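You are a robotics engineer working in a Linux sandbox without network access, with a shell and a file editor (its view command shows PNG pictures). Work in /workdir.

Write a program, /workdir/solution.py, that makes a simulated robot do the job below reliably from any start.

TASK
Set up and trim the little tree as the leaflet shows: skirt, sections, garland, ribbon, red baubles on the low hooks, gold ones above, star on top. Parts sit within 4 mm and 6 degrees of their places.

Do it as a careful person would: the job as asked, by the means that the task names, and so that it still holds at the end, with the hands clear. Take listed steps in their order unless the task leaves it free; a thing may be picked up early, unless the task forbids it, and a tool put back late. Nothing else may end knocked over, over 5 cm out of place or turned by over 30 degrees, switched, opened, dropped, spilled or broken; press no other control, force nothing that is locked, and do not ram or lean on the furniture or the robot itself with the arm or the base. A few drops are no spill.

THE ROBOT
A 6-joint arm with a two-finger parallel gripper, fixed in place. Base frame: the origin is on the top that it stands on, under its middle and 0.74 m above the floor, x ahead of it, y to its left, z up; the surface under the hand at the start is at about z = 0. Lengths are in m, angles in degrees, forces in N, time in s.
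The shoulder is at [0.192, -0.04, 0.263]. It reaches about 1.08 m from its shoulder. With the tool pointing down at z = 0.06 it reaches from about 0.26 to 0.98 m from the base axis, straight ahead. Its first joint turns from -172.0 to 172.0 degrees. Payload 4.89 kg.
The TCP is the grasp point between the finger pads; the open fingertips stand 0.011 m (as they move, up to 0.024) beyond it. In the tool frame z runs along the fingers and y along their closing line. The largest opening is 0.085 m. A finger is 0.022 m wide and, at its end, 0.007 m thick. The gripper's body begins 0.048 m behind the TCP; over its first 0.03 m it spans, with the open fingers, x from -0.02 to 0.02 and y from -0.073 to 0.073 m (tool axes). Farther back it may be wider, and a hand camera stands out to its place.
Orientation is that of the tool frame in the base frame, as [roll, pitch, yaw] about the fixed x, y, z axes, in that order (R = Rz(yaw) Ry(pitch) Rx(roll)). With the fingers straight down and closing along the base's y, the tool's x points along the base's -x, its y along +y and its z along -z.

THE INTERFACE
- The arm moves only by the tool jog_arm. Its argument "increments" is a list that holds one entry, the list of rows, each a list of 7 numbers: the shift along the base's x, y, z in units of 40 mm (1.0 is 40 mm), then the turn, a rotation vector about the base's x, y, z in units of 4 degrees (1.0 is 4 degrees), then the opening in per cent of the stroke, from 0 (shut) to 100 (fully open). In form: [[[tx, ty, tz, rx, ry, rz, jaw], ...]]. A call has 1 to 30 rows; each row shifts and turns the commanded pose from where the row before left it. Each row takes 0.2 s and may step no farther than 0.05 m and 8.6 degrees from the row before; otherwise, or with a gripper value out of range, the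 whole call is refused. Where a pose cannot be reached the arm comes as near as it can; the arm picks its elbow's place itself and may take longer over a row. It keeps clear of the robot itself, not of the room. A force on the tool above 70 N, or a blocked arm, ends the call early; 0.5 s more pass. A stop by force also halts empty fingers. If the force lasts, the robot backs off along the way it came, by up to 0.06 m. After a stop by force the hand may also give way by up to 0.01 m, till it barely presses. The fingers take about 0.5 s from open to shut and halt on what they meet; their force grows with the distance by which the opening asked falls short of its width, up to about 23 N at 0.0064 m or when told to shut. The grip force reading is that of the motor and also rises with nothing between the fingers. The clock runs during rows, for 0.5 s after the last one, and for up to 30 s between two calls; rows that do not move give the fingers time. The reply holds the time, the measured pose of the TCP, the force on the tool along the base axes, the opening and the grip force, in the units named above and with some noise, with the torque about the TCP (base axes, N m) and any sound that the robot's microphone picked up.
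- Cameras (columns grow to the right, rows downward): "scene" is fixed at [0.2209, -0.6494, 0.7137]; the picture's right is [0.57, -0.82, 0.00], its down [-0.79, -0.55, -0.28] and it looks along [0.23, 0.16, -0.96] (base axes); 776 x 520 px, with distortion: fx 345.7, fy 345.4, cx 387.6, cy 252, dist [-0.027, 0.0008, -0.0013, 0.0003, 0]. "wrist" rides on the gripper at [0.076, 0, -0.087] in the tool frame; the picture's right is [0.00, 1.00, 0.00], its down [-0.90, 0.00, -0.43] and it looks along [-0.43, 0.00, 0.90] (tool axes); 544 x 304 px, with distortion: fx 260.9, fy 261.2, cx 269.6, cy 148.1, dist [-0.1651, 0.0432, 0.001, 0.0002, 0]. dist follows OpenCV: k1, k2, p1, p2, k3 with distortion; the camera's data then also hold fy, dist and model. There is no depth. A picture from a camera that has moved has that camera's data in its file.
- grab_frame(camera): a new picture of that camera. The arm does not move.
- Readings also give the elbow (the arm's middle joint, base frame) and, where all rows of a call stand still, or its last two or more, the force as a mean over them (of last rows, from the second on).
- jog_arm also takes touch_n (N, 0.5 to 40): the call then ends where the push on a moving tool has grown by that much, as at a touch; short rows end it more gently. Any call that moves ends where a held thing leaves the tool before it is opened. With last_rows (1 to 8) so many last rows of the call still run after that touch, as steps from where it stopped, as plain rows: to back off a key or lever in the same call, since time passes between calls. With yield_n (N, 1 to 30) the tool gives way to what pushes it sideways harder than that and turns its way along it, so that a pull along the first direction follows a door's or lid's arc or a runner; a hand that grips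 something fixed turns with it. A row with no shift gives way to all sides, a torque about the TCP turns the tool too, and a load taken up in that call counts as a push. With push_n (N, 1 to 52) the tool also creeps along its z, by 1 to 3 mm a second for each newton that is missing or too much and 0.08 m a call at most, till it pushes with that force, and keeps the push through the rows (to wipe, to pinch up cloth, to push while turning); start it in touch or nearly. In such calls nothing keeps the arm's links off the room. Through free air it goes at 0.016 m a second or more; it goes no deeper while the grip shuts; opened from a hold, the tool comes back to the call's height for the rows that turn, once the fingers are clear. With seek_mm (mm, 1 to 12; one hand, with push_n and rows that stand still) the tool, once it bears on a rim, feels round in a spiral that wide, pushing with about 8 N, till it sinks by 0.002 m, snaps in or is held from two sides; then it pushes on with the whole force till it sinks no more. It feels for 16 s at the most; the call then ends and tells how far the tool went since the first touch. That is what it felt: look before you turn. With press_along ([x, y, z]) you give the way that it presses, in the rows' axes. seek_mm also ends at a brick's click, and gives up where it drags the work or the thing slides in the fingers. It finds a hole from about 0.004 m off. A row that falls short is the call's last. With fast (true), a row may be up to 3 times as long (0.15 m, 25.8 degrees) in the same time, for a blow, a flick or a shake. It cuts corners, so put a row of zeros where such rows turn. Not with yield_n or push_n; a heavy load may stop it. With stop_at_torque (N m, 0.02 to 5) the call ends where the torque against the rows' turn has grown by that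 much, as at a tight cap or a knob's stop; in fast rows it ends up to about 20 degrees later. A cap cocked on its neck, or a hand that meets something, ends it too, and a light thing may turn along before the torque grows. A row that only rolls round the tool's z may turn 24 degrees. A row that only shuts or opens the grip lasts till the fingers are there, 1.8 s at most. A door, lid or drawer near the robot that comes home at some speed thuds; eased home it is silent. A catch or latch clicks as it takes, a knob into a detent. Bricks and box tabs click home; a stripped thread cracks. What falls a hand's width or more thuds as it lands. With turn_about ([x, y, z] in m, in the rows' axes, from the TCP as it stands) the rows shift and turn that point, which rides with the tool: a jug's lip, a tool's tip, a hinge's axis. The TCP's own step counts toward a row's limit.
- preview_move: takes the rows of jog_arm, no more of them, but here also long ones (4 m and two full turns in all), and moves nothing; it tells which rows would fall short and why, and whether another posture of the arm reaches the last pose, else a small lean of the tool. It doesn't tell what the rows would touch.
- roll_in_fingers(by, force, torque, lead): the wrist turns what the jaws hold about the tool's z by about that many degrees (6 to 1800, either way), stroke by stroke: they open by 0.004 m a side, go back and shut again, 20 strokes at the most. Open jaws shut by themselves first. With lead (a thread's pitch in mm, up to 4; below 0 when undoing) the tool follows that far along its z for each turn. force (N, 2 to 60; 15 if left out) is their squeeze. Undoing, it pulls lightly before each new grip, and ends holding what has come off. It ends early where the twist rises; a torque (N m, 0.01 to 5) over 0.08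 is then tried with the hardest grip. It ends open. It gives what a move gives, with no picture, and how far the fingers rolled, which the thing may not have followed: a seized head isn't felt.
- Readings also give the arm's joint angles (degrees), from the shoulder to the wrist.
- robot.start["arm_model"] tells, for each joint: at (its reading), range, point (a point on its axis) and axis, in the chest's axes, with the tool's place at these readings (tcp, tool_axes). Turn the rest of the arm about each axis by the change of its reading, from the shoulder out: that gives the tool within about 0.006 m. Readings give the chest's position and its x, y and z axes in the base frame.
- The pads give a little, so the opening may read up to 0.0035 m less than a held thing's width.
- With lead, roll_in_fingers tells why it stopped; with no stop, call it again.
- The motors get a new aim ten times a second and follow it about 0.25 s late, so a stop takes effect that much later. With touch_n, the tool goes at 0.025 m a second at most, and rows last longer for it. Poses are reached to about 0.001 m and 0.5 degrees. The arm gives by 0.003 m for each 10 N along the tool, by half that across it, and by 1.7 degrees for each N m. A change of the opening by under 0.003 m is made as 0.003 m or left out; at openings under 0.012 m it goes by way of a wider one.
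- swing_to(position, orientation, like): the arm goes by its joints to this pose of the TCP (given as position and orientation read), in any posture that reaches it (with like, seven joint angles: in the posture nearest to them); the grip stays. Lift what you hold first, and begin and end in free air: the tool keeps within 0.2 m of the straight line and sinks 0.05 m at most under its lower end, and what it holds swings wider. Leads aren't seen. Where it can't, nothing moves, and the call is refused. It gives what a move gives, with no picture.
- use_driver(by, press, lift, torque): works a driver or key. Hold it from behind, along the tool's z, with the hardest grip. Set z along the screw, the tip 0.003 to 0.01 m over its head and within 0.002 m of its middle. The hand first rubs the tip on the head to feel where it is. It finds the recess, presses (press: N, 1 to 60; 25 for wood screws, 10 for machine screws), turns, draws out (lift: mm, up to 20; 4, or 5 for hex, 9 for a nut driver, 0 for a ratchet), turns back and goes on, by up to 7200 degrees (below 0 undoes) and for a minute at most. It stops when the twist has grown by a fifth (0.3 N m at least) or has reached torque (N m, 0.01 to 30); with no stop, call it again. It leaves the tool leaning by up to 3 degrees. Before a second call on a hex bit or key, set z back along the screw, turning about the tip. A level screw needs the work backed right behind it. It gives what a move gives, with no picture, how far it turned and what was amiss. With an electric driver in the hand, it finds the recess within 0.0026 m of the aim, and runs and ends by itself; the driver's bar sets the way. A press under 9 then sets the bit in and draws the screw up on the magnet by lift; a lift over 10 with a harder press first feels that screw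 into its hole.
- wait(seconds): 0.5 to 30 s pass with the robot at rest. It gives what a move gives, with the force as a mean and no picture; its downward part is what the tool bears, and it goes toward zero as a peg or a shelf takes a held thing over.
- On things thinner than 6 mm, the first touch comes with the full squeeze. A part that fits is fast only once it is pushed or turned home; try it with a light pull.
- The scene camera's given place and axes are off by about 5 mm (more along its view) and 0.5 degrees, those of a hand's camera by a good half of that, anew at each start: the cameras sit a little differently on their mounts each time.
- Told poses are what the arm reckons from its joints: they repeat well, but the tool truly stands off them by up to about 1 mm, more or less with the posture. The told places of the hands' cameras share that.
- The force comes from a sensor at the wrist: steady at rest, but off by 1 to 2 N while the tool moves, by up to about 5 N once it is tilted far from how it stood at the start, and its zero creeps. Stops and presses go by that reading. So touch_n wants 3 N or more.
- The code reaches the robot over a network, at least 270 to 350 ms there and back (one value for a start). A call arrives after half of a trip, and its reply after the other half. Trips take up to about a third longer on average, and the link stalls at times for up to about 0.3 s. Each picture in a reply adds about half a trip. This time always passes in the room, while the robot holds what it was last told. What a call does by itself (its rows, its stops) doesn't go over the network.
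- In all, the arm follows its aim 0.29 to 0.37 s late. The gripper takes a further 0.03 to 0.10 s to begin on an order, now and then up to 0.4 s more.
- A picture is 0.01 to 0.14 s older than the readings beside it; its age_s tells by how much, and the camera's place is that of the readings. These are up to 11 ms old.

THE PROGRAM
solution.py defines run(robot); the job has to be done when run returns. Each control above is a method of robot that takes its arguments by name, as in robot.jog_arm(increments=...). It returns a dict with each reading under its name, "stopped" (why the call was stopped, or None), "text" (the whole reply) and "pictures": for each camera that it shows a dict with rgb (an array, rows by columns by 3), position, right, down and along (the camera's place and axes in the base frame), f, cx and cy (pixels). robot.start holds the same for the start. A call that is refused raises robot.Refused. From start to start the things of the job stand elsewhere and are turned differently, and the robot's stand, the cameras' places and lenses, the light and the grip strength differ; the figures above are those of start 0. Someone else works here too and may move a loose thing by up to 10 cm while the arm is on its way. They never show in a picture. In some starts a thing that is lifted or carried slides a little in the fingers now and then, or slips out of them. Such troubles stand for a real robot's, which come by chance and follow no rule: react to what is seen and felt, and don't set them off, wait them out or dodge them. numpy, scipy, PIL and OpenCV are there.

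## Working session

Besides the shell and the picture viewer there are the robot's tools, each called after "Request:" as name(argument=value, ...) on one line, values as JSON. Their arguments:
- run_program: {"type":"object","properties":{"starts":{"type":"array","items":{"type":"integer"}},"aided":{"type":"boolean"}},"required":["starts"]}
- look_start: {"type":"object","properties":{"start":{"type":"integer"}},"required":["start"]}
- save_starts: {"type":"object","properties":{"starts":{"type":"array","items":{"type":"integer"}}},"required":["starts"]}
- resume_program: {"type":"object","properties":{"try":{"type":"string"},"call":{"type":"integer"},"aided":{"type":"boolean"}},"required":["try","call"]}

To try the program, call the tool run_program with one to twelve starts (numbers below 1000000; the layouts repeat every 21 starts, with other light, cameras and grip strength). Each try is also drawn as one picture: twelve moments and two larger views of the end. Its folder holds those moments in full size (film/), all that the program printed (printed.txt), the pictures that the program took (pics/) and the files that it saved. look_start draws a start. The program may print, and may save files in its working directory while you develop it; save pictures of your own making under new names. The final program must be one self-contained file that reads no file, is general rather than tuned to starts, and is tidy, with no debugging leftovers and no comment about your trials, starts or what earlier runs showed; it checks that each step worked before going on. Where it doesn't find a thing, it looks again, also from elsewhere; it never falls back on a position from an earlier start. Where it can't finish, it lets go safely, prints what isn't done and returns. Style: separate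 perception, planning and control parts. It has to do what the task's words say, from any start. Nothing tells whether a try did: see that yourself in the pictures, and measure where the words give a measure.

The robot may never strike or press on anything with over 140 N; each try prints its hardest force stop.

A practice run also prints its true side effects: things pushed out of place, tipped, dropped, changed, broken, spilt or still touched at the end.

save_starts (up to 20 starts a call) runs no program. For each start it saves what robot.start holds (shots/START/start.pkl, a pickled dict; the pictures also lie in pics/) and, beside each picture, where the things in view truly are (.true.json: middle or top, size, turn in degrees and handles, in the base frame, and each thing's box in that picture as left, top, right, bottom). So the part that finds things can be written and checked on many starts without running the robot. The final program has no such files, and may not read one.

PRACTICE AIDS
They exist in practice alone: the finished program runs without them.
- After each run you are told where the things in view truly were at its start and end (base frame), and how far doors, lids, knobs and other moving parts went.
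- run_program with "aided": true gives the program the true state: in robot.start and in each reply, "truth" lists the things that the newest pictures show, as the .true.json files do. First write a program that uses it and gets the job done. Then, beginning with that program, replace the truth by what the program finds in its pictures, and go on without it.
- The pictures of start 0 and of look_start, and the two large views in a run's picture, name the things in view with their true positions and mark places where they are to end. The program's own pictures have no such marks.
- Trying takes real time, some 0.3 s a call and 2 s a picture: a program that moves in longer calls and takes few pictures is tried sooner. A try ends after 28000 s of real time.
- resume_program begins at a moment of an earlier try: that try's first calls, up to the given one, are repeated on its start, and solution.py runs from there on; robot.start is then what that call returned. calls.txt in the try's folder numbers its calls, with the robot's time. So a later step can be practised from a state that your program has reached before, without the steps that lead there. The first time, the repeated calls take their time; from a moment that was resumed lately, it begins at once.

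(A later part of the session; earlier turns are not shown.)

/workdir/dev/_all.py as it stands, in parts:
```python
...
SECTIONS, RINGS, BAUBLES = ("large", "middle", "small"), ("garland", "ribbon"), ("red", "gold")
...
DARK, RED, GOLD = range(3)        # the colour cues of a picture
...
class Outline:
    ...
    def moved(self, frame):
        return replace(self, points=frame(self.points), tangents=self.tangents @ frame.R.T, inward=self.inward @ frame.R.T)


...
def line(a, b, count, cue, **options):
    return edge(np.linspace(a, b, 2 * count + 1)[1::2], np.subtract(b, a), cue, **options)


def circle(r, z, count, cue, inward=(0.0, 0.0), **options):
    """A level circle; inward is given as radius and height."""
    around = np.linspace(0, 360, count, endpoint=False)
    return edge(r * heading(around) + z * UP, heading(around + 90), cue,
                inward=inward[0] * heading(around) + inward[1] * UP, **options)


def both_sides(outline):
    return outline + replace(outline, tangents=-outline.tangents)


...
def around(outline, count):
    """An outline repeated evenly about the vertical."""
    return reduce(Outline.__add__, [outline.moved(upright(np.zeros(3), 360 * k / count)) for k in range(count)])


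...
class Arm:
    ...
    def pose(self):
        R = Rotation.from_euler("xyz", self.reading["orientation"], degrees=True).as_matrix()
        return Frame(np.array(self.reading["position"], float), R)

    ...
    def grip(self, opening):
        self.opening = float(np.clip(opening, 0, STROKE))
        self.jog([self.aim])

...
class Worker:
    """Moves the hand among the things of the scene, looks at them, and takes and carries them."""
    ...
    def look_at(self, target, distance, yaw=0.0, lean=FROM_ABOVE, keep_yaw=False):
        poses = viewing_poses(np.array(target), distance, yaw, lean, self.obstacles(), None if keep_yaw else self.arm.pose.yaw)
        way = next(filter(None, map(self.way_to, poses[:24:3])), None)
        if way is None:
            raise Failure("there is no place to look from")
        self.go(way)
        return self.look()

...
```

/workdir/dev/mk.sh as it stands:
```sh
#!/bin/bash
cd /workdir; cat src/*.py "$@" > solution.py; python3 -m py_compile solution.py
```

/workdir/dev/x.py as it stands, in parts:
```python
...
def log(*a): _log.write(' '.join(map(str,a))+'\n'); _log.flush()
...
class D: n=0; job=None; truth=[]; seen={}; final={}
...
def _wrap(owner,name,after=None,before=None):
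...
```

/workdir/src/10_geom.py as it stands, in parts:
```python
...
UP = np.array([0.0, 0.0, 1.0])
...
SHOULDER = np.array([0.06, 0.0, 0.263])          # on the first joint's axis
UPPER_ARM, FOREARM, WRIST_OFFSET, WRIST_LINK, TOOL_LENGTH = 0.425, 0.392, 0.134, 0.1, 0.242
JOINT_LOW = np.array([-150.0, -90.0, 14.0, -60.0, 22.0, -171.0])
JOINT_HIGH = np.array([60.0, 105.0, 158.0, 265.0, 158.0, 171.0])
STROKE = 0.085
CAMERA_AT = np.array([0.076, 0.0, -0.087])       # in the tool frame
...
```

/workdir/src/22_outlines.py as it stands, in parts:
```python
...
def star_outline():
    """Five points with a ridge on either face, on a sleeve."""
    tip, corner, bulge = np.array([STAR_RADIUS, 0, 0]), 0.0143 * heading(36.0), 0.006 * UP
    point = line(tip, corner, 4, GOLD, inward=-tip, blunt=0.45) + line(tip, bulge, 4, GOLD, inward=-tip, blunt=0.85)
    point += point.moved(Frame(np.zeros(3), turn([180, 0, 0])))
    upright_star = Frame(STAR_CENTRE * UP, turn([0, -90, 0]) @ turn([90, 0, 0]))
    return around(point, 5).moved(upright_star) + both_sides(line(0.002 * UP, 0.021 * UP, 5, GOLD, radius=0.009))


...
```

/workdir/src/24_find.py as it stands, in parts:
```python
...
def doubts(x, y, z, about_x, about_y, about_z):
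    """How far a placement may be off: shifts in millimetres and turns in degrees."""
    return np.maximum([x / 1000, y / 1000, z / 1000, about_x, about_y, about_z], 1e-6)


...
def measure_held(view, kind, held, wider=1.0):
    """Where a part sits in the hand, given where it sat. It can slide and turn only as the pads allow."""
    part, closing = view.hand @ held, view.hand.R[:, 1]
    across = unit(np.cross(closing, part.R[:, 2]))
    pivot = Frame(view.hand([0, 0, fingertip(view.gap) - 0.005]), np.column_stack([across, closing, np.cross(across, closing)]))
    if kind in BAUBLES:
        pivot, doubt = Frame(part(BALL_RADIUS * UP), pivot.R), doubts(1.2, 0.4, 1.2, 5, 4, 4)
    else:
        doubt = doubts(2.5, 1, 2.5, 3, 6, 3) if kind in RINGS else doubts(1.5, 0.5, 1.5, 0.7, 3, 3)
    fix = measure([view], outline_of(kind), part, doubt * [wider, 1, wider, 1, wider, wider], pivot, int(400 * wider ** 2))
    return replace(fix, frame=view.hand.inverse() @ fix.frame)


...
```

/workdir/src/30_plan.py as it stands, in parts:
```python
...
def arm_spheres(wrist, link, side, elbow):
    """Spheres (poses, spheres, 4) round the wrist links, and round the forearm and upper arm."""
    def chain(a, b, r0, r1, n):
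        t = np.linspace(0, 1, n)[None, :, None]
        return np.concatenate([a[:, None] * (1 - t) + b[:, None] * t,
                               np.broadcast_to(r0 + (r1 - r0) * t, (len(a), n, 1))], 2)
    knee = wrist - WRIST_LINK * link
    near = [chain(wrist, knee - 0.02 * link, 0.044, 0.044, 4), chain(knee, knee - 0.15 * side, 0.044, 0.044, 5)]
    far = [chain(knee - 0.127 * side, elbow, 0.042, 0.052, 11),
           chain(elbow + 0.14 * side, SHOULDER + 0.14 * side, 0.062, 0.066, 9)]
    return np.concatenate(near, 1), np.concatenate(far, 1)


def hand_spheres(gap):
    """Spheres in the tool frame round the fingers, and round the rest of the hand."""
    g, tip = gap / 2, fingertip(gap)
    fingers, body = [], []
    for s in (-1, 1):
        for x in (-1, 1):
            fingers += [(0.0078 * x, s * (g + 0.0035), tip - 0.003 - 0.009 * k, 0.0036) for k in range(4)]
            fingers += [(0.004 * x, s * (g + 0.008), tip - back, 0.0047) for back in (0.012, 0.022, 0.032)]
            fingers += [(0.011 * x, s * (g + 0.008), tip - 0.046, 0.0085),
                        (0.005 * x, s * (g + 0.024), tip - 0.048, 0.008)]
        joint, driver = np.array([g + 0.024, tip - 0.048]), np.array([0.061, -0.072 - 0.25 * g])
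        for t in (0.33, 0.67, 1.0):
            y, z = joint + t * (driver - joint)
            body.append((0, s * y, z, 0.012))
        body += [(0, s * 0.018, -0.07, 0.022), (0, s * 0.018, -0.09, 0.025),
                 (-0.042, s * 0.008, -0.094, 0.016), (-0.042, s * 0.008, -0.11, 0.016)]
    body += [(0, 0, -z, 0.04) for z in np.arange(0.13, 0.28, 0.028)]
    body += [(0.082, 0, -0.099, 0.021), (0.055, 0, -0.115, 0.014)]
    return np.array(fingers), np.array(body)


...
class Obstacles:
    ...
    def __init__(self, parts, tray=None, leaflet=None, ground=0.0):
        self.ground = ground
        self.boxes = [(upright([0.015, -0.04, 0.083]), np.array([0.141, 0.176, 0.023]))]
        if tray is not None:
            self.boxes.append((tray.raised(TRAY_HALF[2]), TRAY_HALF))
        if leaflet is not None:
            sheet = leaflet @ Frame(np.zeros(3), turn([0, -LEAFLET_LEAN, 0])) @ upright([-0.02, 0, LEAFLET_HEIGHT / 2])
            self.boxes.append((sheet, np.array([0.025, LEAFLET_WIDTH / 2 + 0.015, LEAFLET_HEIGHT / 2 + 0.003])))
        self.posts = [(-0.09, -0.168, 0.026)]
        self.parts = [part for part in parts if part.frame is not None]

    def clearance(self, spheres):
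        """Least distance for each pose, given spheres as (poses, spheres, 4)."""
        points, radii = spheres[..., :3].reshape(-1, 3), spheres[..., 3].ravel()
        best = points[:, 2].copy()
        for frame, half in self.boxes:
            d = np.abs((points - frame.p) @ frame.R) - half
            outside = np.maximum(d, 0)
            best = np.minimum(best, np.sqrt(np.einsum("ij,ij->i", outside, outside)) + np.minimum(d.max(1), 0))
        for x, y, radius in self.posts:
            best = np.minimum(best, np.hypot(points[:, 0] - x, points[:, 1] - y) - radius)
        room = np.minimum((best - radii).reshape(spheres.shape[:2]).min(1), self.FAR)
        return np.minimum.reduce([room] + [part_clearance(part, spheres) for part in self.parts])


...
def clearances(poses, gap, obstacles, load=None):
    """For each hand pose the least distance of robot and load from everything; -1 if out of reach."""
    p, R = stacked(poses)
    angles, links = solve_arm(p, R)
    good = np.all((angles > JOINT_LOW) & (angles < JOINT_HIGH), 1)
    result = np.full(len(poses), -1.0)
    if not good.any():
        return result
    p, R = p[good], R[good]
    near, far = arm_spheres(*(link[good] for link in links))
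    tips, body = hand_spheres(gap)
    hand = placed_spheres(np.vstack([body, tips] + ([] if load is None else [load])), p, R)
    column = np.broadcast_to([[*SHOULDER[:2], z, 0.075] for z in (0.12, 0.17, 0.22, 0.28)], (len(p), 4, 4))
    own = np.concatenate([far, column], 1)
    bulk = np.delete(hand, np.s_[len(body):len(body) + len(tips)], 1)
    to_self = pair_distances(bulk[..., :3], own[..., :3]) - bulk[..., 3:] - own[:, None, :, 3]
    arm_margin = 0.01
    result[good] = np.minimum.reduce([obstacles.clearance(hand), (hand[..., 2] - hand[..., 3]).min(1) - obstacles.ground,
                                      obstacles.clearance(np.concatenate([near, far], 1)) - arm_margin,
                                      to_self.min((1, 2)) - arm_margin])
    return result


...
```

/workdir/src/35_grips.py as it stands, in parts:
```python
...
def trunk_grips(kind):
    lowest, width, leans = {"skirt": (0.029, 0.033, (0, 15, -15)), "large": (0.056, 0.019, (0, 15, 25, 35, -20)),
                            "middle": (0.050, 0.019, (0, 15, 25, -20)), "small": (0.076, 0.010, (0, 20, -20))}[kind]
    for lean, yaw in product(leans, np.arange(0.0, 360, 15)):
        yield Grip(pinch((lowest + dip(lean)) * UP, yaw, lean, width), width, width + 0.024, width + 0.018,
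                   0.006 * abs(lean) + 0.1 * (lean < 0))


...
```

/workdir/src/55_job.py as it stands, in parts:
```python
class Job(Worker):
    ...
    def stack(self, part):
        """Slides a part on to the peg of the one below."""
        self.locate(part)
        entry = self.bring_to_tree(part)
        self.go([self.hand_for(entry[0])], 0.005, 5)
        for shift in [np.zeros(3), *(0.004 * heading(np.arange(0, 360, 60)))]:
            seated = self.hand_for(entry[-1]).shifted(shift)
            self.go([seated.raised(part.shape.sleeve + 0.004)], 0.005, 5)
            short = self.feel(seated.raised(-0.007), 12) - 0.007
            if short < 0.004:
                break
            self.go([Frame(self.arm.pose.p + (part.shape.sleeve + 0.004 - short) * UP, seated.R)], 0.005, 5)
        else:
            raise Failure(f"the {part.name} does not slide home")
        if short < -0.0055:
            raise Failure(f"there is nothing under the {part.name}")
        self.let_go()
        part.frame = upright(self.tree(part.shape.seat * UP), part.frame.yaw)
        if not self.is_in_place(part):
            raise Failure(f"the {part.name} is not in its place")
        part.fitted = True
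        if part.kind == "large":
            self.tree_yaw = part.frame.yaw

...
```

View /workdir/view/a.png

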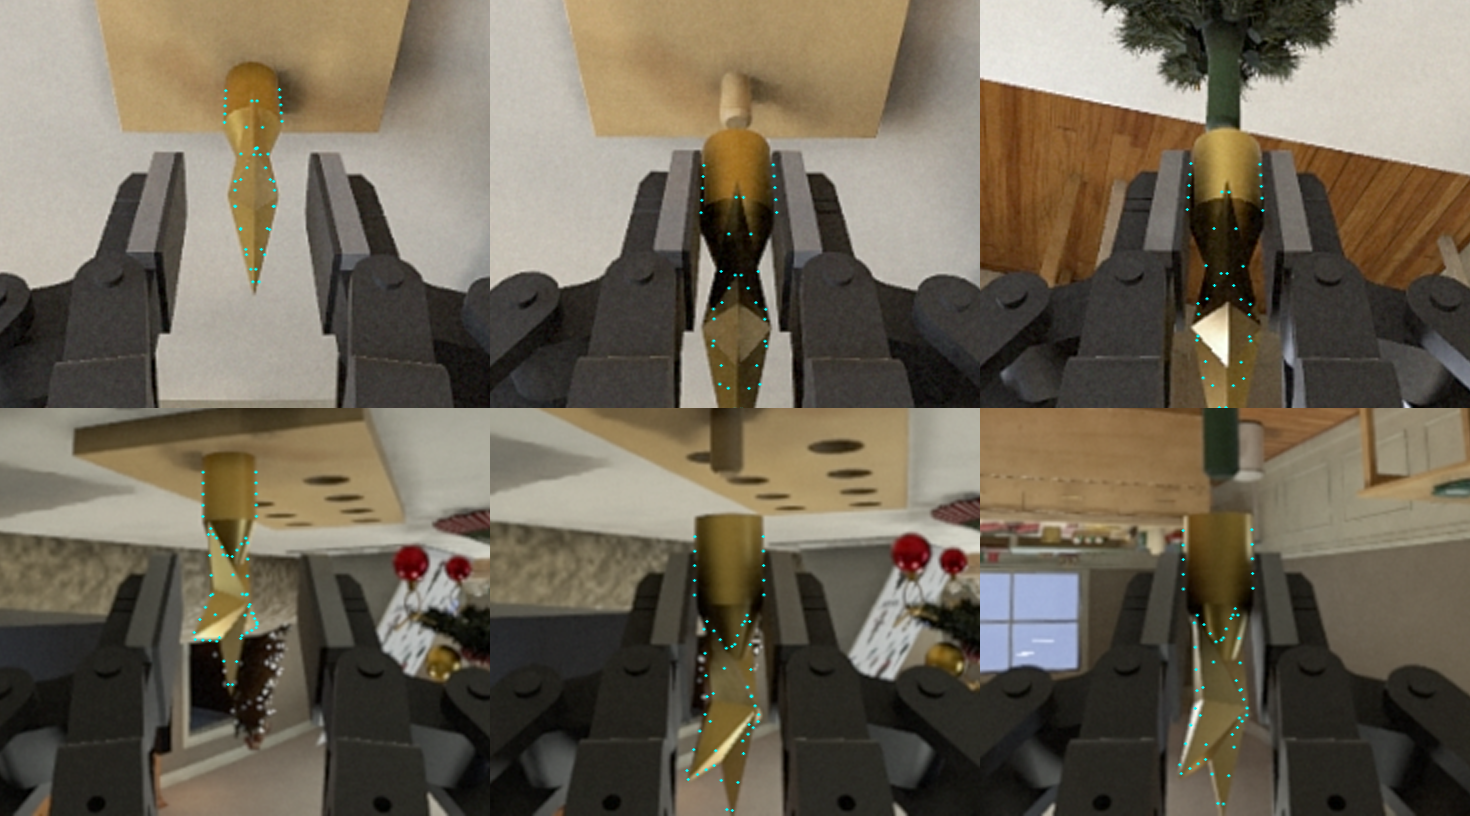

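```bash
cd /workdir && python3 - <<'EOF'
import re
def sub(f,a,b):
    s=open(f).read(); assert a in s,(f,a); open(f,'w').write(s.replace(a,b,1))
sub('src/22_outlines.py','''    return around(point, 5).moved(upright_star) + both_sides(line(0.002 * UP, 0.021 * UP, 5, GOLD, radius=0.009))''',
'''    sleeve = both_sides(line(0.002 * UP, 0.021 * UP, 5, GOLD, radius=0.009)) + circle(0.009, 0.0, 16, GOLD, (-1, 1), blunt=0.707)
    return around(point, 5).moved(upright_star) + sleeve''')
sub('src/24_find.py','''doubts(1.5, 0.5, 1.5, 0.7, 3, 3)''','''doubts(1.5, 0.5, 1.5, 0.7, 3, 0.7 if kind == "star" else 3)''')
sub('src/10_geom.py','''STROKE = 0.085''','''MAST, MAST_RADIUS = np.array([-0.0875, -0.1667]), 0.026
MAST_GUARDS = ((1 / 6, 0.105), (5 / 6, 0.091))   # places along the forearm, and how far the robot keeps them from the mast
STROKE = 0.085''')
sub('src/30_plan.py','''        self.posts = [(-0.09, -0.168, 0.026)]
''','')
sub('src/30_plan.py','''        for x, y, radius in self.posts:
            best = np.minimum(best, np.hypot(points[:, 0] - x, points[:, 1] - y) - radius)
''','''        best = np.minimum(best, np.linalg.norm(points[:, :2] - MAST, axis=1) - MAST_RADIUS)
''')
sub('src/30_plan.py','''    good = np.all((angles > JOINT_LOW) & (angles < JOINT_HIGH), 1)
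''','''    good = np.all((angles > JOINT_LOW) & (angles < JOINT_HIGH), 1) & clears_mast(*links)
''')
sub('src/30_plan.py','''def hand_spheres(gap):''','''def clears_mast(wrist, link, side, elbow):
    end = wrist - WRIST_LINK * link - 0.127 * side
    return np.all([np.linalg.norm((end + t * (elbow - end))[:, :2] - MAST, axis=1) > keep for t, keep in MAST_GUARDS], 0)


def hand_spheres(gap):''')
sub('src/30_plan.py','''chain(elbow + 0.14 * side, SHOULDER + 0.14 * side, 0.062, 0.066, 9)''','''chain(elbow + 0.14 * side, SHOULDER + 0.14 * side, 0.074, 0.078, 9)''')
sub('src/35_grips.py','''"large": (0.056,''','''"large": (0.058,''')
sub('src/35_grips.py','''"middle": (0.050,''','''"middle": (0.0525,''')
sub('src/55_job.py','''            if short < 0.004:''','''            if short < 0.01:''')
EOF
time python3 dev/t_plan.py 0 7 9 13 14 19 5 2>&1 | cut -c1-260
```

```text
0 yaw 40.0 [21 21 20 21 19 19 20 21 21]|gar 9/-0 2,3|rib -112/32/-26 4,3|sta 180/15 7,9
7 yaw 80.0 [21 21 21 21 21 21 21 21 21]|gar 4/-0 2,3|rib -109/-32/-26 4,3|sta 90/-68 2,9
9 yaw 40.0 [26 25 25 25 24 70 70 68 68]|gar 16/-0 2,3|rib 138/-32/26 4,3|r4 -75/26 4,1|g1 -60/49 2,7|sta 90/-68 2,9
13 yaw 40.0 [ 68  27  24  24  24  69 114  68  67]|gar 6/-0 2,3|rib -130/-32/-26 4,3|r1 135/-49 3,0|r3 -105/26 4,2|sta -20/55 7,9
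14 yaw 10.0 [ 29  28  30  75  33  34 116  72  72]|gar 11/-0 2,3|rib -123/-32/-26 4,3|r2 -105/-26 4,-0|g1 90/26 -3,9|sta 180/15 7,9
19 yaw 60.0 [ 75  75  73  73  74  73  72  73 117]|gar -58/-0 2,3|rib -86/-32/-26 4,3|r1 NONE|r2 120/-57 2,9|g1 135/41 2,-1|sta 90/-68 2,9
5 yaw 80.0 [21 21 21 22 21 21 21 21 20]|gar 15/-0 2,3|rib -67/32/-26 4,3|r1 75/26 4,2|sta 0/-30 7,9
real	1m31.761s
user	2m37.645s
sys	0m2.299s
```

```bash
cd /workdir && cat > dev/y.py <<'EOF'

# extra views after a slip
_withdraw=Worker.withdraw
def _wd(s):
    _withdraw(s)
    p=D.__dict__.get('lost')
    if p is not None:
        D.lost=None; cur=D.cur; D.cur='drop'+p.kind; s.arm.grip(STROKE)
        for yaw,lean in ((0,-20),(90,10),(-90,10),(180,10)):
            try: s.look_at(p.frame.p+0.03*UP,0.36,yaw,lean)
            except Failure: pass
        log('PRINT truth',[(t['name'],t['centre'],t['yaw'],t.get('tilt')) for t in D.truth if p.kind in t['name'].split() and (p.kind not in BAUBLES or t.get('tilt',0)>12)],'guess',p.frame.p)
        D.cur=cur
Worker.withdraw=_wd
def _ch(s):
    if s.carried and s.arm.gap<0.002: D.lost=s.carried; log('PRINT slip at',s.arm.pose.p,'from',s.origin.frame.p)
_wrap(Worker,'check_hold',before=_ch)
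EOF
dev/mk.sh dev/x.py dev/y.py
```

```text
(no output)
```

Request:
run_program(starts=[22,23,24,25,26,27,28,29,31,32,33,36], aided=true)

```text
start 22: the program ran to its end; ended at 477 s after 217 calls; force stops 0; side effects: none; picture: runs/023_start22/film.png
truly, at the start (base frame, m): little tree stand middle [0.313, -0.498, 0.047], turned 68.0 degrees; mini red bauble middle [0.255, -0.326, 0.034], turned 88.0 degrees; mini red bauble middle [0.257, -0.281, 0.034], turned 88.0 degrees; large tree section middle [0.304, -0.911, 0.047], turned 99.0 degrees; mini red bauble middle [0.259, -0.235, 0.034], turned 88.0 degrees; mini red bauble middle [0.26, -0.189, 0.034], turned 88.0 degrees; small tree section middle [0.456, -0.054, 0.05], turned 88.0 degrees; mini gold bauble middle [0.209, -0.325, 0.034], turned 88.0 degrees; mini gold bauble middle [0.211, -0.279, 0.034], turned 88.0 degrees; wired bead garland middle [0.231, -0.659, 0.005], turned 91.0 degrees; mini gold bauble middle [0.213, -0.233, 0.034], turned 88.0 degrees; mini gold bauble middle [0.214, -0.187, 0.034], turned 88.0 degrees; middle tree section middle [0.43, -0.266, 0.044], turned 90.0 degrees; wired ribbon hoop middle [0.293, -0.023, 0.009], turned 82.0 degrees; star topper middle [0.239, -0.138, 0.049], turned 88.0 degrees; little tree skirt middle [0.408, -0.669, 0.022], turned 91.0 degrees
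truly, at the end (base frame, m): little tree stand middle [0.257, -0.473, 0.047], turned 69.0 degrees; mini red bauble middle [0.257, -0.281, 0.034], turned 88.0 degrees; large tree section middle [0.304, -0.911, 0.047], turned 99.0 degrees; mini red bauble middle [0.259, -0.235, 0.034], turned 88.0 degrees; mini red bauble middle [0.26, -0.189, 0.034], turned 88.0 degrees; small tree section middle [0.456, -0.054, 0.05], turned 88.0 degrees; wired bead garland middle [0.231, -0.659, 0.005], turned 91.0 degrees; middle tree section middle [0.43, -0.266, 0.044], turned 90.0 degrees; wired ribbon hoop middle [0.293, -0.023, 0.009], turned 82.0 degrees; star topper middle [0.239, -0.138, 0.049], turned 88.0 degrees; little tree skirt middle [0.409, -0.672, 0.022], turned 116.0 degrees; tree leaflet middle [-0.013, -0.727, 0.133], turned 89.0 degrees
Trouble: the skirt does not slide home.
Trouble: the skirt does not slide home.
Trouble: the skirt does not slide home.
Trouble: the skirt does not slide home.
Giving up: the skirt does not slide home.

start 23: the program ran to its end; ended at 174 s after 75 calls; force stops 0; side effects: none; picture: runs/023_start23/film.png
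truly, at the start (base frame, m): little tree stand middle [0.313, -0.489, 0.047], turned 90.0 degrees; mini red bauble middle [0.213, -0.383, 0.034], turned 89.0 degrees; mini red bauble middle [0.214, -0.337, 0.034], turned 89.0 degrees; large tree section middle [0.304, -0.887, 0.047], turned 93.0 degrees; mini red bauble middle [0.215, -0.291, 0.034], turned 89.0 degrees; mini red bauble middle [0.216, -0.245, 0.034], turned 89.0 degrees; small tree section middle [0.474, -0.066, 0.05], turned 96.0 degrees; mini gold bauble middle [0.167, -0.382, 0.034], turned 89.0 degrees; mini gold bauble middle [0.168, -0.336, 0.034], turned 89.0 degrees; wired bead garland middle [0.205, -0.665, 0.005], turned 90.0 degrees; mini gold bauble middle [0.169, -0.29, 0.034], turned 89.0 degrees; mini gold bauble middle [0.17, -0.244, 0.034], turned 89.0 degrees; middle tree section middle [0.388, -0.286, 0.044], turned 82.0 degrees; wired ribbon hoop middle [0.225, -0.013, 0.009], turned 56.0 degrees; star topper middle [0.194, -0.195, 0.049], turned 89.0 degrees; little tree skirt middle [0.432, -0.662, 0.022], turned 97.0 degrees
truly, at the end (base frame, m): little tree stand middle [0.373, -0.526, 0.047], turned 89.0 degrees; mini red bauble middle [0.213, -0.383, 0.034], turned 89.0 degrees; mini red bauble middle [0.214, -0.337, 0.034], turned 89.0 degrees; large tree section middle [0.304, -0.887, 0.047], turned 93.0 degrees; mini red bauble middle [0.215, -0.291, 0.034], turned 89.0 degrees; mini red bauble middle [0.216, -0.245, 0.034], turned 89.0 degrees; mini gold bauble middle [0.167, -0.382, 0.034], turned 89.0 degrees; mini gold bauble middle [0.168, -0.336, 0.034], turned 89.0 degrees; wired bead garland middle [0.205, -0.665, 0.005], turned 90.0 degrees; mini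 gold bauble middle [0.169, -0.29, 0.034], turned 89.0 degrees; mini gold bauble middle [0.17, -0.244, 0.034], turned 89.0 degrees; middle tree section middle [0.388, -0.286, 0.044], turned 82.0 degrees; wired ribbon hoop middle [0.225, -0.013, 0.009], turned 56.0 degrees; star topper middle [0.194, -0.195, 0.049], turned 89.0 degrees; little tree skirt middle [0.424, -0.607, 0.034], turned 113.0 degrees
Trouble: the skirt does not slide home.
Giving up: the skirt slipped out of the fingers.

start 24: the program ran to its end; ended at 857 s after 399 calls; force stops 0; side effects: none; picture: runs/023_start24/film.png
truly, at the start (base frame, m): little tree stand middle [0.28, -0.55, 0.047], turned 74.0 degrees; mini red bauble middle [0.259, -0.376, 0.034], turned 105.0 degrees; mini red bauble middle [0.247, -0.332, 0.034], turned 105.0 degrees; large tree section middle [0.307, -0.966, 0.047], turned 100.0 degrees; mini red bauble middle [0.235, -0.288, 0.034], turned 105.0 degrees; mini red bauble middle [0.224, -0.243, 0.034], turned 105.0 degrees; small tree section middle [0.465, -0.082, 0.05], turned 108.0 degrees; mini gold bauble middle [0.214, -0.388, 0.034], turned 105.0 degrees; mini gold bauble middle [0.203, -0.344, 0.034], turned 105.0 degrees; wired bead garland middle [0.21, -0.717, 0.005], turned 92.0 degrees; mini gold bauble middle [0.191, -0.299, 0.034], turned 105.0 degrees; mini gold bauble middle [0.179, -0.255, 0.034], turned 105.0 degrees; middle tree section middle [0.433, -0.319, 0.044], turned 91.0 degrees; wired ribbon hoop middle [0.296, -0.082, 0.009], turned 82.0 degrees; star topper middle [0.189, -0.201, 0.049], turned 105.0 degrees; little tree skirt middle [0.435, -0.725, 0.022], turned 90.0 degrees
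truly, at the end (base frame, m): little tree stand middle [0.28, -0.55, 0.047], turned 74.0 degrees; mini red bauble middle [0.354, -0.645, 0.051], turned 38.0 degrees; mini red bauble middle [0.376, -0.476, 0.051], turned 128.0 degrees; large tree section middle [0.28, -0.55, 0.117], turned 128.0 degrees; mini red bauble middle [0.206, -0.455, 0.051], turned -142.0 degrees; mini red bauble middle [0.185, -0.624, 0.051], turned -53.0 degrees; small tree section middle [0.28, -0.55, 0.262], turned 116.0 degrees; mini gold bauble middle [0.224, -0.473, 0.125], turned -144.0 degrees; mini gold bauble middle [0.204, -0.607, 0.125], turned -54.0 degrees; wired bead garland middle [0.281, -0.551, 0.109], turned -127.0 degrees; mini gold bauble middle [0.338, -0.627, 0.125], turned 35.0 degrees; mini gold bauble middle [0.357, -0.494, 0.125], turned 126.0 degrees; middle tree section middle [0.281, -0.55, 0.188], turned 126.0 degrees; wired ribbon hoop middle [0.28, -0.551, 0.184], turned -141.0 degrees; star topper middle [0.281, -0.55, 0.333], turned 30.0 degrees; little tree skirt middle [0.28, -0.551, 0.023], turned 91.0 degrees

start 25: the program ran to its end; ended at 829 s after 397 calls; force stops 0; side effects: none; picture: runs/023_start25/film.png
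truly, at the start (base frame, m): little tree stand middle [0.373, -0.485, 0.047], turned 88.0 degrees; mini red bauble middle [0.187, -0.36, 0.034], turned 68.0 degrees; mini red bauble middle [0.205, -0.317, 0.034], turned 68.0 degrees; large tree section middle [0.324, -0.922, 0.047], turned 113.0 degrees; mini red bauble middle [0.222, -0.275, 0.034], turned 68.0 degrees; mini red bauble middle [0.24, -0.232, 0.034], turned 68.0 degrees; small tree section middle [0.456, -0.065, 0.05], turned 93.0 degrees; mini gold bauble middle [0.145, -0.343, 0.034], turned 68.0 degrees; mini gold bauble middle [0.162, -0.3, 0.034], turned 68.0 degrees; wired bead garland middle [0.217, -0.651, 0.005], turned 93.0 degrees; mini gold bauble middle [0.18, -0.257, 0.034], turned 68.0 degrees; mini gold bauble middle [0.197, -0.215, 0.034], turned 68.0 degrees; middle tree section middle [0.432, -0.27, 0.044], turned 92.0 degrees; wired ribbon hoop middle [0.303, -0.048, 0.009], turned 94.0 degrees; star topper middle [0.237, -0.177, 0.049], turned 68.0 degrees; little tree skirt middle [0.422, -0.641, 0.022], turned 90.0 degrees
truly, at the end (base frame, m): mini red bauble middle [0.352, -0.604, 0.051], turned -12.0 degrees; mini red bauble middle [0.492, -0.507, 0.051], turned 82.0 degrees; large tree section middle [0.373, -0.485, 0.117], turned 80.0 degrees; mini red bauble middle [0.394, -0.367, 0.051], turned 170.0 degrees; mini red bauble middle [0.255, -0.464, 0.051], turned -97.0 degrees; small tree section middle [0.373, -0.485, 0.262], turned 88.0 degrees; mini gold bauble middle [0.279, -0.47, 0.125], turned -99.0 degrees; mini gold bauble middle [0.468, -0.501, 0.125], turned 82.0 degrees; wired bead garland middle [0.371, -0.484, 0.11], turned 8.0 degrees; mini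 gold bauble middle [0.358, -0.58, 0.125], turned -9.0 degrees; mini gold bauble middle [0.388, -0.392, 0.125], turned 171.0 degrees; middle tree section middle [0.373, -0.486, 0.188], turned 81.0 degrees; wired ribbon hoop middle [0.373, -0.484, 0.184], turned -153.0 degrees; star topper middle [0.373, -0.485, 0.333], turned 80.0 degrees; little tree skirt middle [0.375, -0.485, 0.023], turned 95.0 degrees; tree leaflet middle [0.009, -0.789, 0.133], turned 86.0 degrees

start 26: the program ran to its end; ended at 451 s after 246 calls; force stops 0; side effects: none; picture: runs/023_start26/film.png
truly, at the start (base frame, m): little tree stand middle [0.333, -0.499, 0.047], turned 120.0 degrees; mini red bauble middle [0.265, -0.37, 0.034], turned 98.0 degrees; mini red bauble middle [0.259, -0.324, 0.034], turned 98.0 degrees; large tree section middle [0.305, -0.907, 0.047], turned 74.0 degrees; mini red bauble middle [0.252, -0.279, 0.034], turned 98.0 degrees; mini red bauble middle [0.246, -0.233, 0.034], turned 98.0 degrees; small tree section middle [0.448, -0.071, 0.05], turned 92.0 degrees; mini gold bauble middle [0.219, -0.376, 0.034], turned 98.0 degrees; mini gold bauble middle [0.213, -0.33, 0.034], turned 98.0 degrees; wired bead garland middle [0.21, -0.665, 0.005], turned 90.0 degrees; mini gold bauble middle [0.207, -0.285, 0.034], turned 98.0 degrees; mini gold bauble middle [0.201, -0.239, 0.034], turned 98.0 degrees; middle tree section middle [0.432, -0.281, 0.044], turned 87.0 degrees; wired ribbon hoop middle [0.22, -0.042, 0.009], turned 98.0 degrees; star topper middle [0.217, -0.187, 0.049], turned 98.0 degrees; little tree skirt middle [0.435, -0.675, 0.022], turned 90.0 degrees
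truly, at the end (base frame, m): little tree stand middle [0.333, -0.499, 0.047], turned 120.0 degrees; mini red bauble middle [0.265, -0.37, 0.034], turned 98.0 degrees; mini red bauble middle [0.259, -0.324, 0.034], turned 98.0 degrees; large tree section middle [0.333, -0.499, 0.117], turned 80.0 degrees; mini red bauble middle [0.252, -0.279, 0.034], turned 98.0 degrees; mini red bauble middle [0.246, -0.233, 0.034], turned 98.0 degrees; small tree section middle [0.448, -0.071, 0.05], turned 92.0 degrees; mini gold bauble middle [0.219, -0.376, 0.034], turned 98.0 degrees; mini gold bauble middle [0.213, -0.33, 0.034], turned 98.0 degrees; wired bead garland middle [0.333, -0.5, 0.109], turned 35.0 degrees; mini gold bauble middle [0.207, -0.285, 0.034], turned 98.0 degrees; mini gold bauble middle [0.201, -0.239, 0.034], turned 98.0 degrees; middle tree section middle [0.333, -0.499, 0.188], turned 82.0 degrees; wired ribbon hoop middle [0.331, -0.498, 0.184], turned 41.0 degrees; star topper middle [0.217, -0.187, 0.049], turned 98.0 degrees; little tree skirt middle [0.333, -0.499, 0.023], turned 94.0 degrees
Trouble: the skirt is not where it was.
Trouble: the hand met something on its way to the ribbon.
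Trouble: the ribbon is not to be found.
Trouble: the ribbon is not to be found.
Trouble: the ribbon is not to be found.
Giving up: the ribbon is not to be found.

start 27: the program ran to its end; ended at 544 s after 286 calls; force stops 0; side effects: none; picture: runs/023_start27/film.png
truly, at the start (base frame, m): little tree stand middle [0.376, -0.493, 0.047], turned 108.0 degrees; mini red bauble middle [0.193, -0.439, 0.034], turned 83.0 degrees; mini red bauble middle [0.199, -0.393, 0.034], turned 83.0 degrees; large tree section middle [0.278, -0.919, 0.047], turned 76.0 degrees; mini red bauble middle [0.205, -0.347, 0.034], turned 83.0 degrees; mini red bauble middle [0.211, -0.302, 0.034], turned 83.0 degrees; small tree section middle [0.461, -0.059, 0.05], turned 81.0 degrees; mini gold bauble middle [0.148, -0.433, 0.034], turned 83.0 degrees; mini gold bauble middle [0.154, -0.387, 0.034], turned 83.0 degrees; wired bead garland middle [0.207, -0.656, 0.005], turned 91.0 degrees; mini gold bauble middle [0.16, -0.341, 0.034], turned 83.0 degrees; mini gold bauble middle [0.165, -0.296, 0.034], turned 83.0 degrees; middle tree section middle [0.412, -0.275, 0.044], turned 95.0 degrees; wired ribbon hoop middle [0.239, -0.039, 0.009], turned 93.0 degrees; star topper middle [0.195, -0.249, 0.049], turned 83.0 degrees; little tree skirt middle [0.417, -0.667, 0.022], turned 86.0 degrees
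truly, at the end (base frame, m): mini red bauble middle [0.193, -0.439, 0.034], turned 83.0 degrees; mini red bauble middle [0.199, -0.393, 0.034], turned 83.0 degrees; large tree section middle [0.376, -0.493, 0.117], turned 80.0 degrees; mini red bauble middle [0.205, -0.347, 0.034], turned 83.0 degrees; mini red bauble middle [0.211, -0.302, 0.034], turned 83.0 degrees; small tree section middle [0.461, -0.059, 0.05], turned 81.0 degrees; mini gold bauble middle [0.148, -0.433, 0.034], turned 83.0 degrees; mini gold bauble middle [0.154, -0.387, 0.034], turned 83.0 degrees; wired bead garland middle [0.375, -0.493, 0.11], turned 7.0 degrees; mini gold bauble middle [0.16, -0.341, 0.034], turned 83.0 degrees; mini gold bauble middle [0.165, -0.296, 0.034], turned 83.0 degrees; middle tree section middle [0.376, -0.494, 0.188], turned 80.0 degrees; wired ribbon hoop middle [0.375, -0.492, 0.184], turned -121.0 degrees; star topper middle [0.195, -0.249, 0.049], turned 83.0 degrees; little tree skirt middle [0.376, -0.492, 0.023], turned 90.0 degrees
Trouble: the skirt slipped out of the fingers.
Trouble: the hand met something on its way to the ribbon.
Trouble: the ribbon is not to be found.
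Trouble: the ribbon is not to be found.
Trouble: the ribbon is not to be found.
Giving up: the ribbon is not to be found.

start 28: the program ran to its end; ended at 915 s after 434 calls; force stops 0; side effects: none; picture: runs/023_start28/film.png
truly, at the start (base frame, m): little tree stand middle [0.361, -0.493, 0.047], turned 69.0 degrees; mini red bauble middle [0.143, -0.383, 0.034], turned 74.0 degrees; mini red bauble middle [0.156, -0.339, 0.034], turned 74.0 degrees; large tree section middle [0.326, -0.925, 0.047], turned 82.0 degrees; mini red bauble middle [0.169, -0.295, 0.034], turned 74.0 degrees; mini red bauble middle [0.181, -0.251, 0.034], turned 74.0 degrees; small tree section middle [0.464, -0.044, 0.05], turned 97.0 degrees; mini gold bauble middle [0.099, -0.37, 0.034], turned 74.0 degrees; mini gold bauble middle [0.112, -0.326, 0.034], turned 74.0 degrees; wired bead garland middle [0.233, -0.674, 0.005], turned 79.0 degrees; mini gold bauble middle [0.124, -0.282, 0.034], turned 74.0 degrees; mini gold bauble middle [0.137, -0.238, 0.034], turned 74.0 degrees; middle tree section middle [0.43, -0.285, 0.044], turned 87.0 degrees; wired ribbon hoop middle [0.303, -0.013, 0.009], turned 86.0 degrees; star topper middle [0.173, -0.196, 0.049], turned 74.0 degrees; little tree skirt middle [0.444, -0.668, 0.022], turned 85.0 degrees
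truly, at the end (base frame, m): little tree stand middle [0.361, -0.493, 0.047], turned 69.0 degrees; mini red bauble middle [0.243, -0.473, 0.051], turned -101.0 degrees; large tree section middle [0.361, -0.493, 0.117], turned 80.0 degrees; mini red bauble middle [0.382, -0.374, 0.051], turned 170.0 degrees; mini red bauble middle [0.34, -0.612, 0.051], turned -10.0 degrees; small tree section middle [0.132, -0.275, 0.04], turned -3.0 degrees; mini gold bauble middle [0.271, -0.465, 0.125], turned -108.0 degrees; mini gold bauble middle [0.391, -0.403, 0.125], turned 162.0 degrees; wired bead garland middle [0.362, -0.493, 0.11], turned 114.0 degrees; mini gold bauble middle [0.452, -0.523, 0.125], turned 72.0 degrees; mini gold bauble middle [0.332, -0.584, 0.125], turned -18.0 degrees; middle tree section middle [0.362, -0.494, 0.188], turned 72.0 degrees; wired ribbon hoop middle [0.356, -0.492, 0.184], turned 169.0 degrees; star topper middle [0.18, -0.245, 0.017], turned 145.0 degrees; little tree skirt middle [0.362, -0.493, 0.023], turned 90.0 degrees; bauble holder middle [0.145, -0.29, 0.014], turned 74.0 degrees
Trouble: the star does not slide home.
Trouble: the star is not where it was.
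Trouble: the star is not where it was.
Trouble: the star is not where it was.
Giving up: the star is not where it was.

start 29: the program ran to its end; ended at 855 s after 414 calls; force stops 0; side effects: none; picture: runs/023_start29/film.png
truly, at the start (base frame, m): little tree stand middle [0.303, -0.505, 0.047], turned 80.0 degrees; mini red bauble middle [0.139, -0.387, 0.034], turned 66.0 degrees; mini red bauble middle [0.157, -0.345, 0.034], turned 66.0 degrees; large tree section middle [0.355, -0.887, 0.047], turned 95.0 degrees; mini red bauble middle [0.176, -0.302, 0.034], turned 66.0 degrees; mini red bauble middle [0.194, -0.26, 0.034], turned 66.0 degrees; small tree section middle [0.465, -0.054, 0.05], turned 93.0 degrees; mini gold bauble middle [0.097, -0.368, 0.034], turned 66.0 degrees; mini gold bauble middle [0.115, -0.326, 0.034], turned 66.0 degrees; wired bead garland middle [0.21, -0.665, 0.005], turned 90.0 degrees; mini gold bauble middle [0.133, -0.284, 0.034], turned 66.0 degrees; mini gold bauble middle [0.152, -0.242, 0.034], turned 66.0 degrees; middle tree section middle [0.381, -0.27, 0.044], turned 88.0 degrees; wired ribbon hoop middle [0.28, -0.069, 0.009], turned 73.0 degrees; star topper middle [0.193, -0.205, 0.049], turned 66.0 degrees; little tree skirt middle [0.435, -0.675, 0.022], turned 90.0 degrees
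truly, at the end (base frame, m): little tree stand middle [0.303, -0.505, 0.047], turned 80.0 degrees; mini red bauble middle [0.184, -0.528, 0.051], turned -82.0 degrees; mini red bauble middle [0.325, -0.623, 0.051], turned 12.0 degrees; large tree section middle [0.302, -0.505, 0.117], turned 101.0 degrees; mini red bauble middle [0.421, -0.482, 0.051], turned 101.0 degrees; mini red bauble middle [0.28, -0.386, 0.051], turned -168.0 degrees; small tree section middle [0.302, -0.505, 0.262], turned 93.0 degrees; mini gold bauble middle [0.211, -0.53, 0.125], turned -67.0 degrees; mini gold bauble middle [0.277, -0.413, 0.125], turned -162.0 degrees; wired bead garland middle [0.302, -0.505, 0.109], turned 86.0 degrees; mini gold bauble middle [0.394, -0.48, 0.125], turned 105.0 degrees; mini gold bauble middle [0.327, -0.597, 0.125], turned 15.0 degrees; middle tree section middle [0.303, -0.505, 0.188], turned 105.0 degrees; wired ribbon hoop middle [0.301, -0.505, 0.184], turned 10.0 degrees; star topper middle [0.302, -0.505, 0.333], turned 10.0 degrees; little tree skirt middle [0.303, -0.505, 0.023], turned 85.0 degrees

start 31: the program ran to its end; ended at 837 s after 394 calls; force stops 0; side effects: none; picture: runs/023_start31/film.png
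truly, at the start (base frame, m): little tree stand middle [0.292, -0.516, 0.047], turned 94.0 degrees; mini red bauble middle [0.248, -0.354, 0.034], turned 92.0 degrees; mini red bauble middle [0.247, -0.308, 0.034], turned 92.0 degrees; large tree section middle [0.309, -0.918, 0.047], turned 88.0 degrees; mini red bauble middle [0.245, -0.262, 0.034], turned 92.0 degrees; mini red bauble middle [0.244, -0.216, 0.034], turned 92.0 degrees; small tree section middle [0.451, -0.084, 0.05], turned 97.0 degrees; mini gold bauble middle [0.202, -0.355, 0.034], turned 92.0 degrees; mini gold bauble middle [0.201, -0.309, 0.034], turned 92.0 degrees; wired bead garland middle [0.25, -0.672, 0.005], turned 99.0 degrees; mini gold bauble middle [0.199, -0.263, 0.034], turned 92.0 degrees; mini gold bauble middle [0.198, -0.217, 0.034], turned 92.0 degrees; middle tree section middle [0.416, -0.302, 0.044], turned 84.0 degrees; wired ribbon hoop middle [0.296, -0.003, 0.009], turned 98.0 degrees; star topper middle [0.219, -0.166, 0.049], turned 92.0 degrees; little tree skirt middle [0.454, -0.669, 0.022], turned 96.0 degrees
truly, at the end (base frame, m): mini red bauble middle [0.384, -0.439, 0.051], turned 130.0 degrees; mini red bauble middle [0.369, -0.608, 0.051], turned 40.0 degrees; large tree section middle [0.292, -0.516, 0.117], turned 130.0 degrees; mini red bauble middle [0.215, -0.424, 0.051], turned -144.0 degrees; mini red bauble middle [0.2, -0.593, 0.051], turned -39.0 degrees; small tree section middle [0.292, -0.516, 0.262], turned 93.0 degrees; mini gold bauble middle [0.23, -0.443, 0.125], turned -139.0 degrees; mini gold bauble middle [0.22, -0.578, 0.125], turned -40.0 degrees; wired bead garland middle [0.291, -0.515, 0.11], turned 20.0 degrees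; mini gold bauble middle [0.354, -0.589, 0.125], turned 40.0 degrees; mini gold bauble middle [0.365, -0.454, 0.125], turned 130.0 degrees; middle tree section middle [0.292, -0.516, 0.188], turned 130.0 degrees; wired ribbon hoop middle [0.292, -0.517, 0.184], turned -123.0 degrees; star topper middle [0.292, -0.516, 0.333], turned -51.0 degrees; little tree skirt middle [0.291, -0.516, 0.023], turned 90.0 degrees; bauble holder middle [0.223, -0.263, 0.014], turned 92.0 degrees

start 32: the program ran to its end; ended at 820 s after 420 calls; force stops 0; side effects: none; picture: runs/023_start32/film.png
truly, at the start (base frame, m): little tree stand middle [0.367, -0.515, 0.047], turned 88.0 degrees; large tree section middle [0.306, -0.919, 0.047], turned 74.0 degrees; mini red bauble middle [0.236, -0.309, 0.034], turned 94.0 degrees; small tree section middle [0.467, -0.044, 0.05], turned 85.0 degrees; wired bead garland middle [0.197, -0.648, 0.005], turned 93.0 degrees; mini gold bauble middle [0.193, -0.358, 0.034], turned 94.0 degrees; mini gold bauble middle [0.19, -0.313, 0.034], turned 94.0 degrees; middle tree section middle [0.426, -0.292, 0.044], turned 85.0 degrees; wired ribbon hoop middle [0.252, -0.005, 0.009], turned 74.0 degrees; star topper middle [0.209, -0.261, 0.049], turned 94.0 degrees; little tree skirt middle [0.435, -0.675, 0.022], turned 90.0 degrees
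truly, at the end (base frame, m): mini red bauble middle [0.364, -0.635, 0.051], turned 178.0 degrees; large tree section middle [0.367, -0.515, 0.117], turned 88.0 degrees; mini red bauble middle [0.487, -0.518, 0.051], turned 87.0 degrees; mini red bauble middle [0.37, -0.395, 0.051], turned 179.0 degrees; small tree section middle [0.366, -0.515, 0.262], turned 83.0 degrees; mini gold bauble middle [0.373, -0.42, 0.125], turned -5.0 degrees; mini gold bauble middle [0.462, -0.521, 0.125], turned 88.0 degrees; wired bead garland middle [0.367, -0.515, 0.11], turned 90.0 degrees; mini gold bauble middle [0.36, -0.61, 0.125], turned -4.0 degrees; middle tree section middle [0.367, -0.515, 0.188], turned 86.0 degrees; wired ribbon hoop middle [0.367, -0.515, 0.184], turned -112.0 degrees; star topper middle [0.367, -0.515, 0.333], turned 89.0 degrees; little tree skirt middle [0.368, -0.514, 0.023], turned 91.0 degrees; bauble holder middle [0.217, -0.365, 0.014], turned 93.0 degrees

start 33: the program ran to its end; ended at 900 s after 436 calls; force stops 0; side effects: none; picture: runs/023_start33/film.png
truly, at the start (base frame, m): little tree stand middle [0.313, -0.509, 0.047], turned 87.0 degrees; mini red bauble middle [0.115, -0.379, 0.034], turned 62.0 degrees; mini red bauble middle [0.136, -0.338, 0.034], turned 62.0 degrees; large tree section middle [0.317, -0.91, 0.047], turned 84.0 degrees; mini red bauble middle [0.158, -0.297, 0.034], turned 62.0 degrees; mini red bauble middle [0.179, -0.257, 0.034], turned 62.0 degrees; small tree section middle [0.458, -0.045, 0.05], turned 72.0 degrees; mini gold bauble middle [0.074, -0.357, 0.034], turned 62.0 degrees; mini gold bauble middle [0.096, -0.317, 0.034], turned 62.0 degrees; wired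 bead garland middle [0.214, -0.654, 0.005], turned 93.0 degrees; mini gold bauble middle [0.117, -0.276, 0.034], turned 62.0 degrees; mini gold bauble middle [0.138, -0.235, 0.034], turned 62.0 degrees; middle tree section middle [0.381, -0.318, 0.044], turned 89.0 degrees; wired ribbon hoop middle [0.27, -0.029, 0.009], turned 69.0 degrees; star topper middle [0.182, -0.202, 0.049], turned 62.0 degrees; little tree skirt middle [0.438, -0.666, 0.022], turned 89.0 degrees
truly, at the end (base frame, m): little tree stand middle [0.313, -0.509, 0.047], turned 87.0 degrees; mini red bauble middle [0.2, -0.466, 0.051], turned -111.0 degrees; mini red bauble middle [0.426, -0.551, 0.051], turned 69.0 degrees; large tree section middle [0.313, -0.509, 0.117], turned 69.0 degrees; mini red bauble middle [0.27, -0.621, 0.051], turned -21.0 degrees; mini red bauble middle [0.356, -0.396, 0.051], turned 160.0 degrees; small tree section middle [0.313, -0.508, 0.262], turned 64.0 degrees; mini gold bauble middle [0.223, -0.476, 0.125], turned -110.0 degrees; mini gold bauble middle [0.346, -0.418, 0.125], turned 160.0 degrees; wired bead garland middle [0.313, -0.509, 0.11], turned 118.0 degrees; mini gold bauble middle [0.403, -0.541, 0.125], turned 70.0 degrees; mini gold bauble middle [0.282, -0.598, 0.125], turned -18.0 degrees; middle tree section middle [0.313, -0.508, 0.188], turned 70.0 degrees; wired ribbon hoop middle [0.312, -0.508, 0.184], turned -45.0 degrees; star topper middle [0.313, -0.509, 0.333], turned -20.0 degrees; little tree skirt middle [0.313, -0.508, 0.023], turned 83.0 degrees
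Trouble: the ribbon slipped out of the fingers.

start 36: the program ran to its end; ended at 793 s after 400 calls; force stops 0; side effects: none; picture: runs/023_start36/film.png
truly, at the start (base frame, m): little tree stand middle [0.375, -0.48, 0.047], turned 76.0 degrees; mini red bauble middle [0.197, -0.37, 0.034], turned 80.0 degrees; mini red bauble middle [0.204, -0.325, 0.034], turned 80.0 degrees; large tree section middle [0.301, -0.915, 0.047], turned 104.0 degrees; mini red bauble middle [0.212, -0.28, 0.034], turned 80.0 degrees; mini red bauble middle [0.22, -0.234, 0.034], turned 80.0 degrees; small tree section middle [0.471, -0.056, 0.05], turned 84.0 degrees; mini gold bauble middle [0.151, -0.363, 0.034], turned 80.0 degrees; mini gold bauble middle [0.159, -0.317, 0.034], turned 80.0 degrees; wired bead garland middle [0.205, -0.639, 0.005], turned 74.0 degrees; mini gold bauble middle [0.167, -0.272, 0.034], turned 80.0 degrees; mini gold bauble middle [0.174, -0.227, 0.034], turned 80.0 degrees; middle tree section middle [0.414, -0.275, 0.044], turned 94.0 degrees; wired ribbon hoop middle [0.26, -0.06, 0.009], turned 125.0 degrees; star topper middle [0.205, -0.181, 0.049], turned 80.0 degrees; little tree skirt middle [0.402, -0.654, 0.022], turned 88.0 degrees
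truly, at the end (base frame, m): little tree stand middle [0.375, -0.48, 0.047], turned 76.0 degrees; mini red bauble middle [0.395, -0.599, 0.051], turned 9.0 degrees; mini red bauble middle [0.495, -0.461, 0.051], turned 101.0 degrees; large tree section middle [0.375, -0.48, 0.117], turned 99.0 degrees; mini red bauble middle [0.256, -0.5, 0.051], turned -80.0 degrees; mini red bauble middle [0.356, -0.361, 0.051], turned -170.0 degrees; small tree section middle [0.375, -0.48, 0.262], turned 78.0 degrees; mini gold bauble middle [0.391, -0.575, 0.125], turned 9.0 degrees; mini gold bauble middle [0.47, -0.465, 0.125], turned 100.0 degrees; wired bead garland middle [0.375, -0.48, 0.11], turned -7.0 degrees; mini gold bauble middle [0.281, -0.496, 0.125], turned -81.0 degrees; mini gold bauble middle [0.36, -0.386, 0.125], turned -169.0 degrees; middle tree section middle [0.375, -0.481, 0.188], turned 99.0 degrees; wired ribbon hoop middle [0.376, -0.48, 0.184], turned 172.0 degrees; star topper middle [0.374, -0.481, 0.333], turned 11.0 degrees; little tree skirt middle [0.375, -0.481, 0.023], turned 84.0 degrees
```

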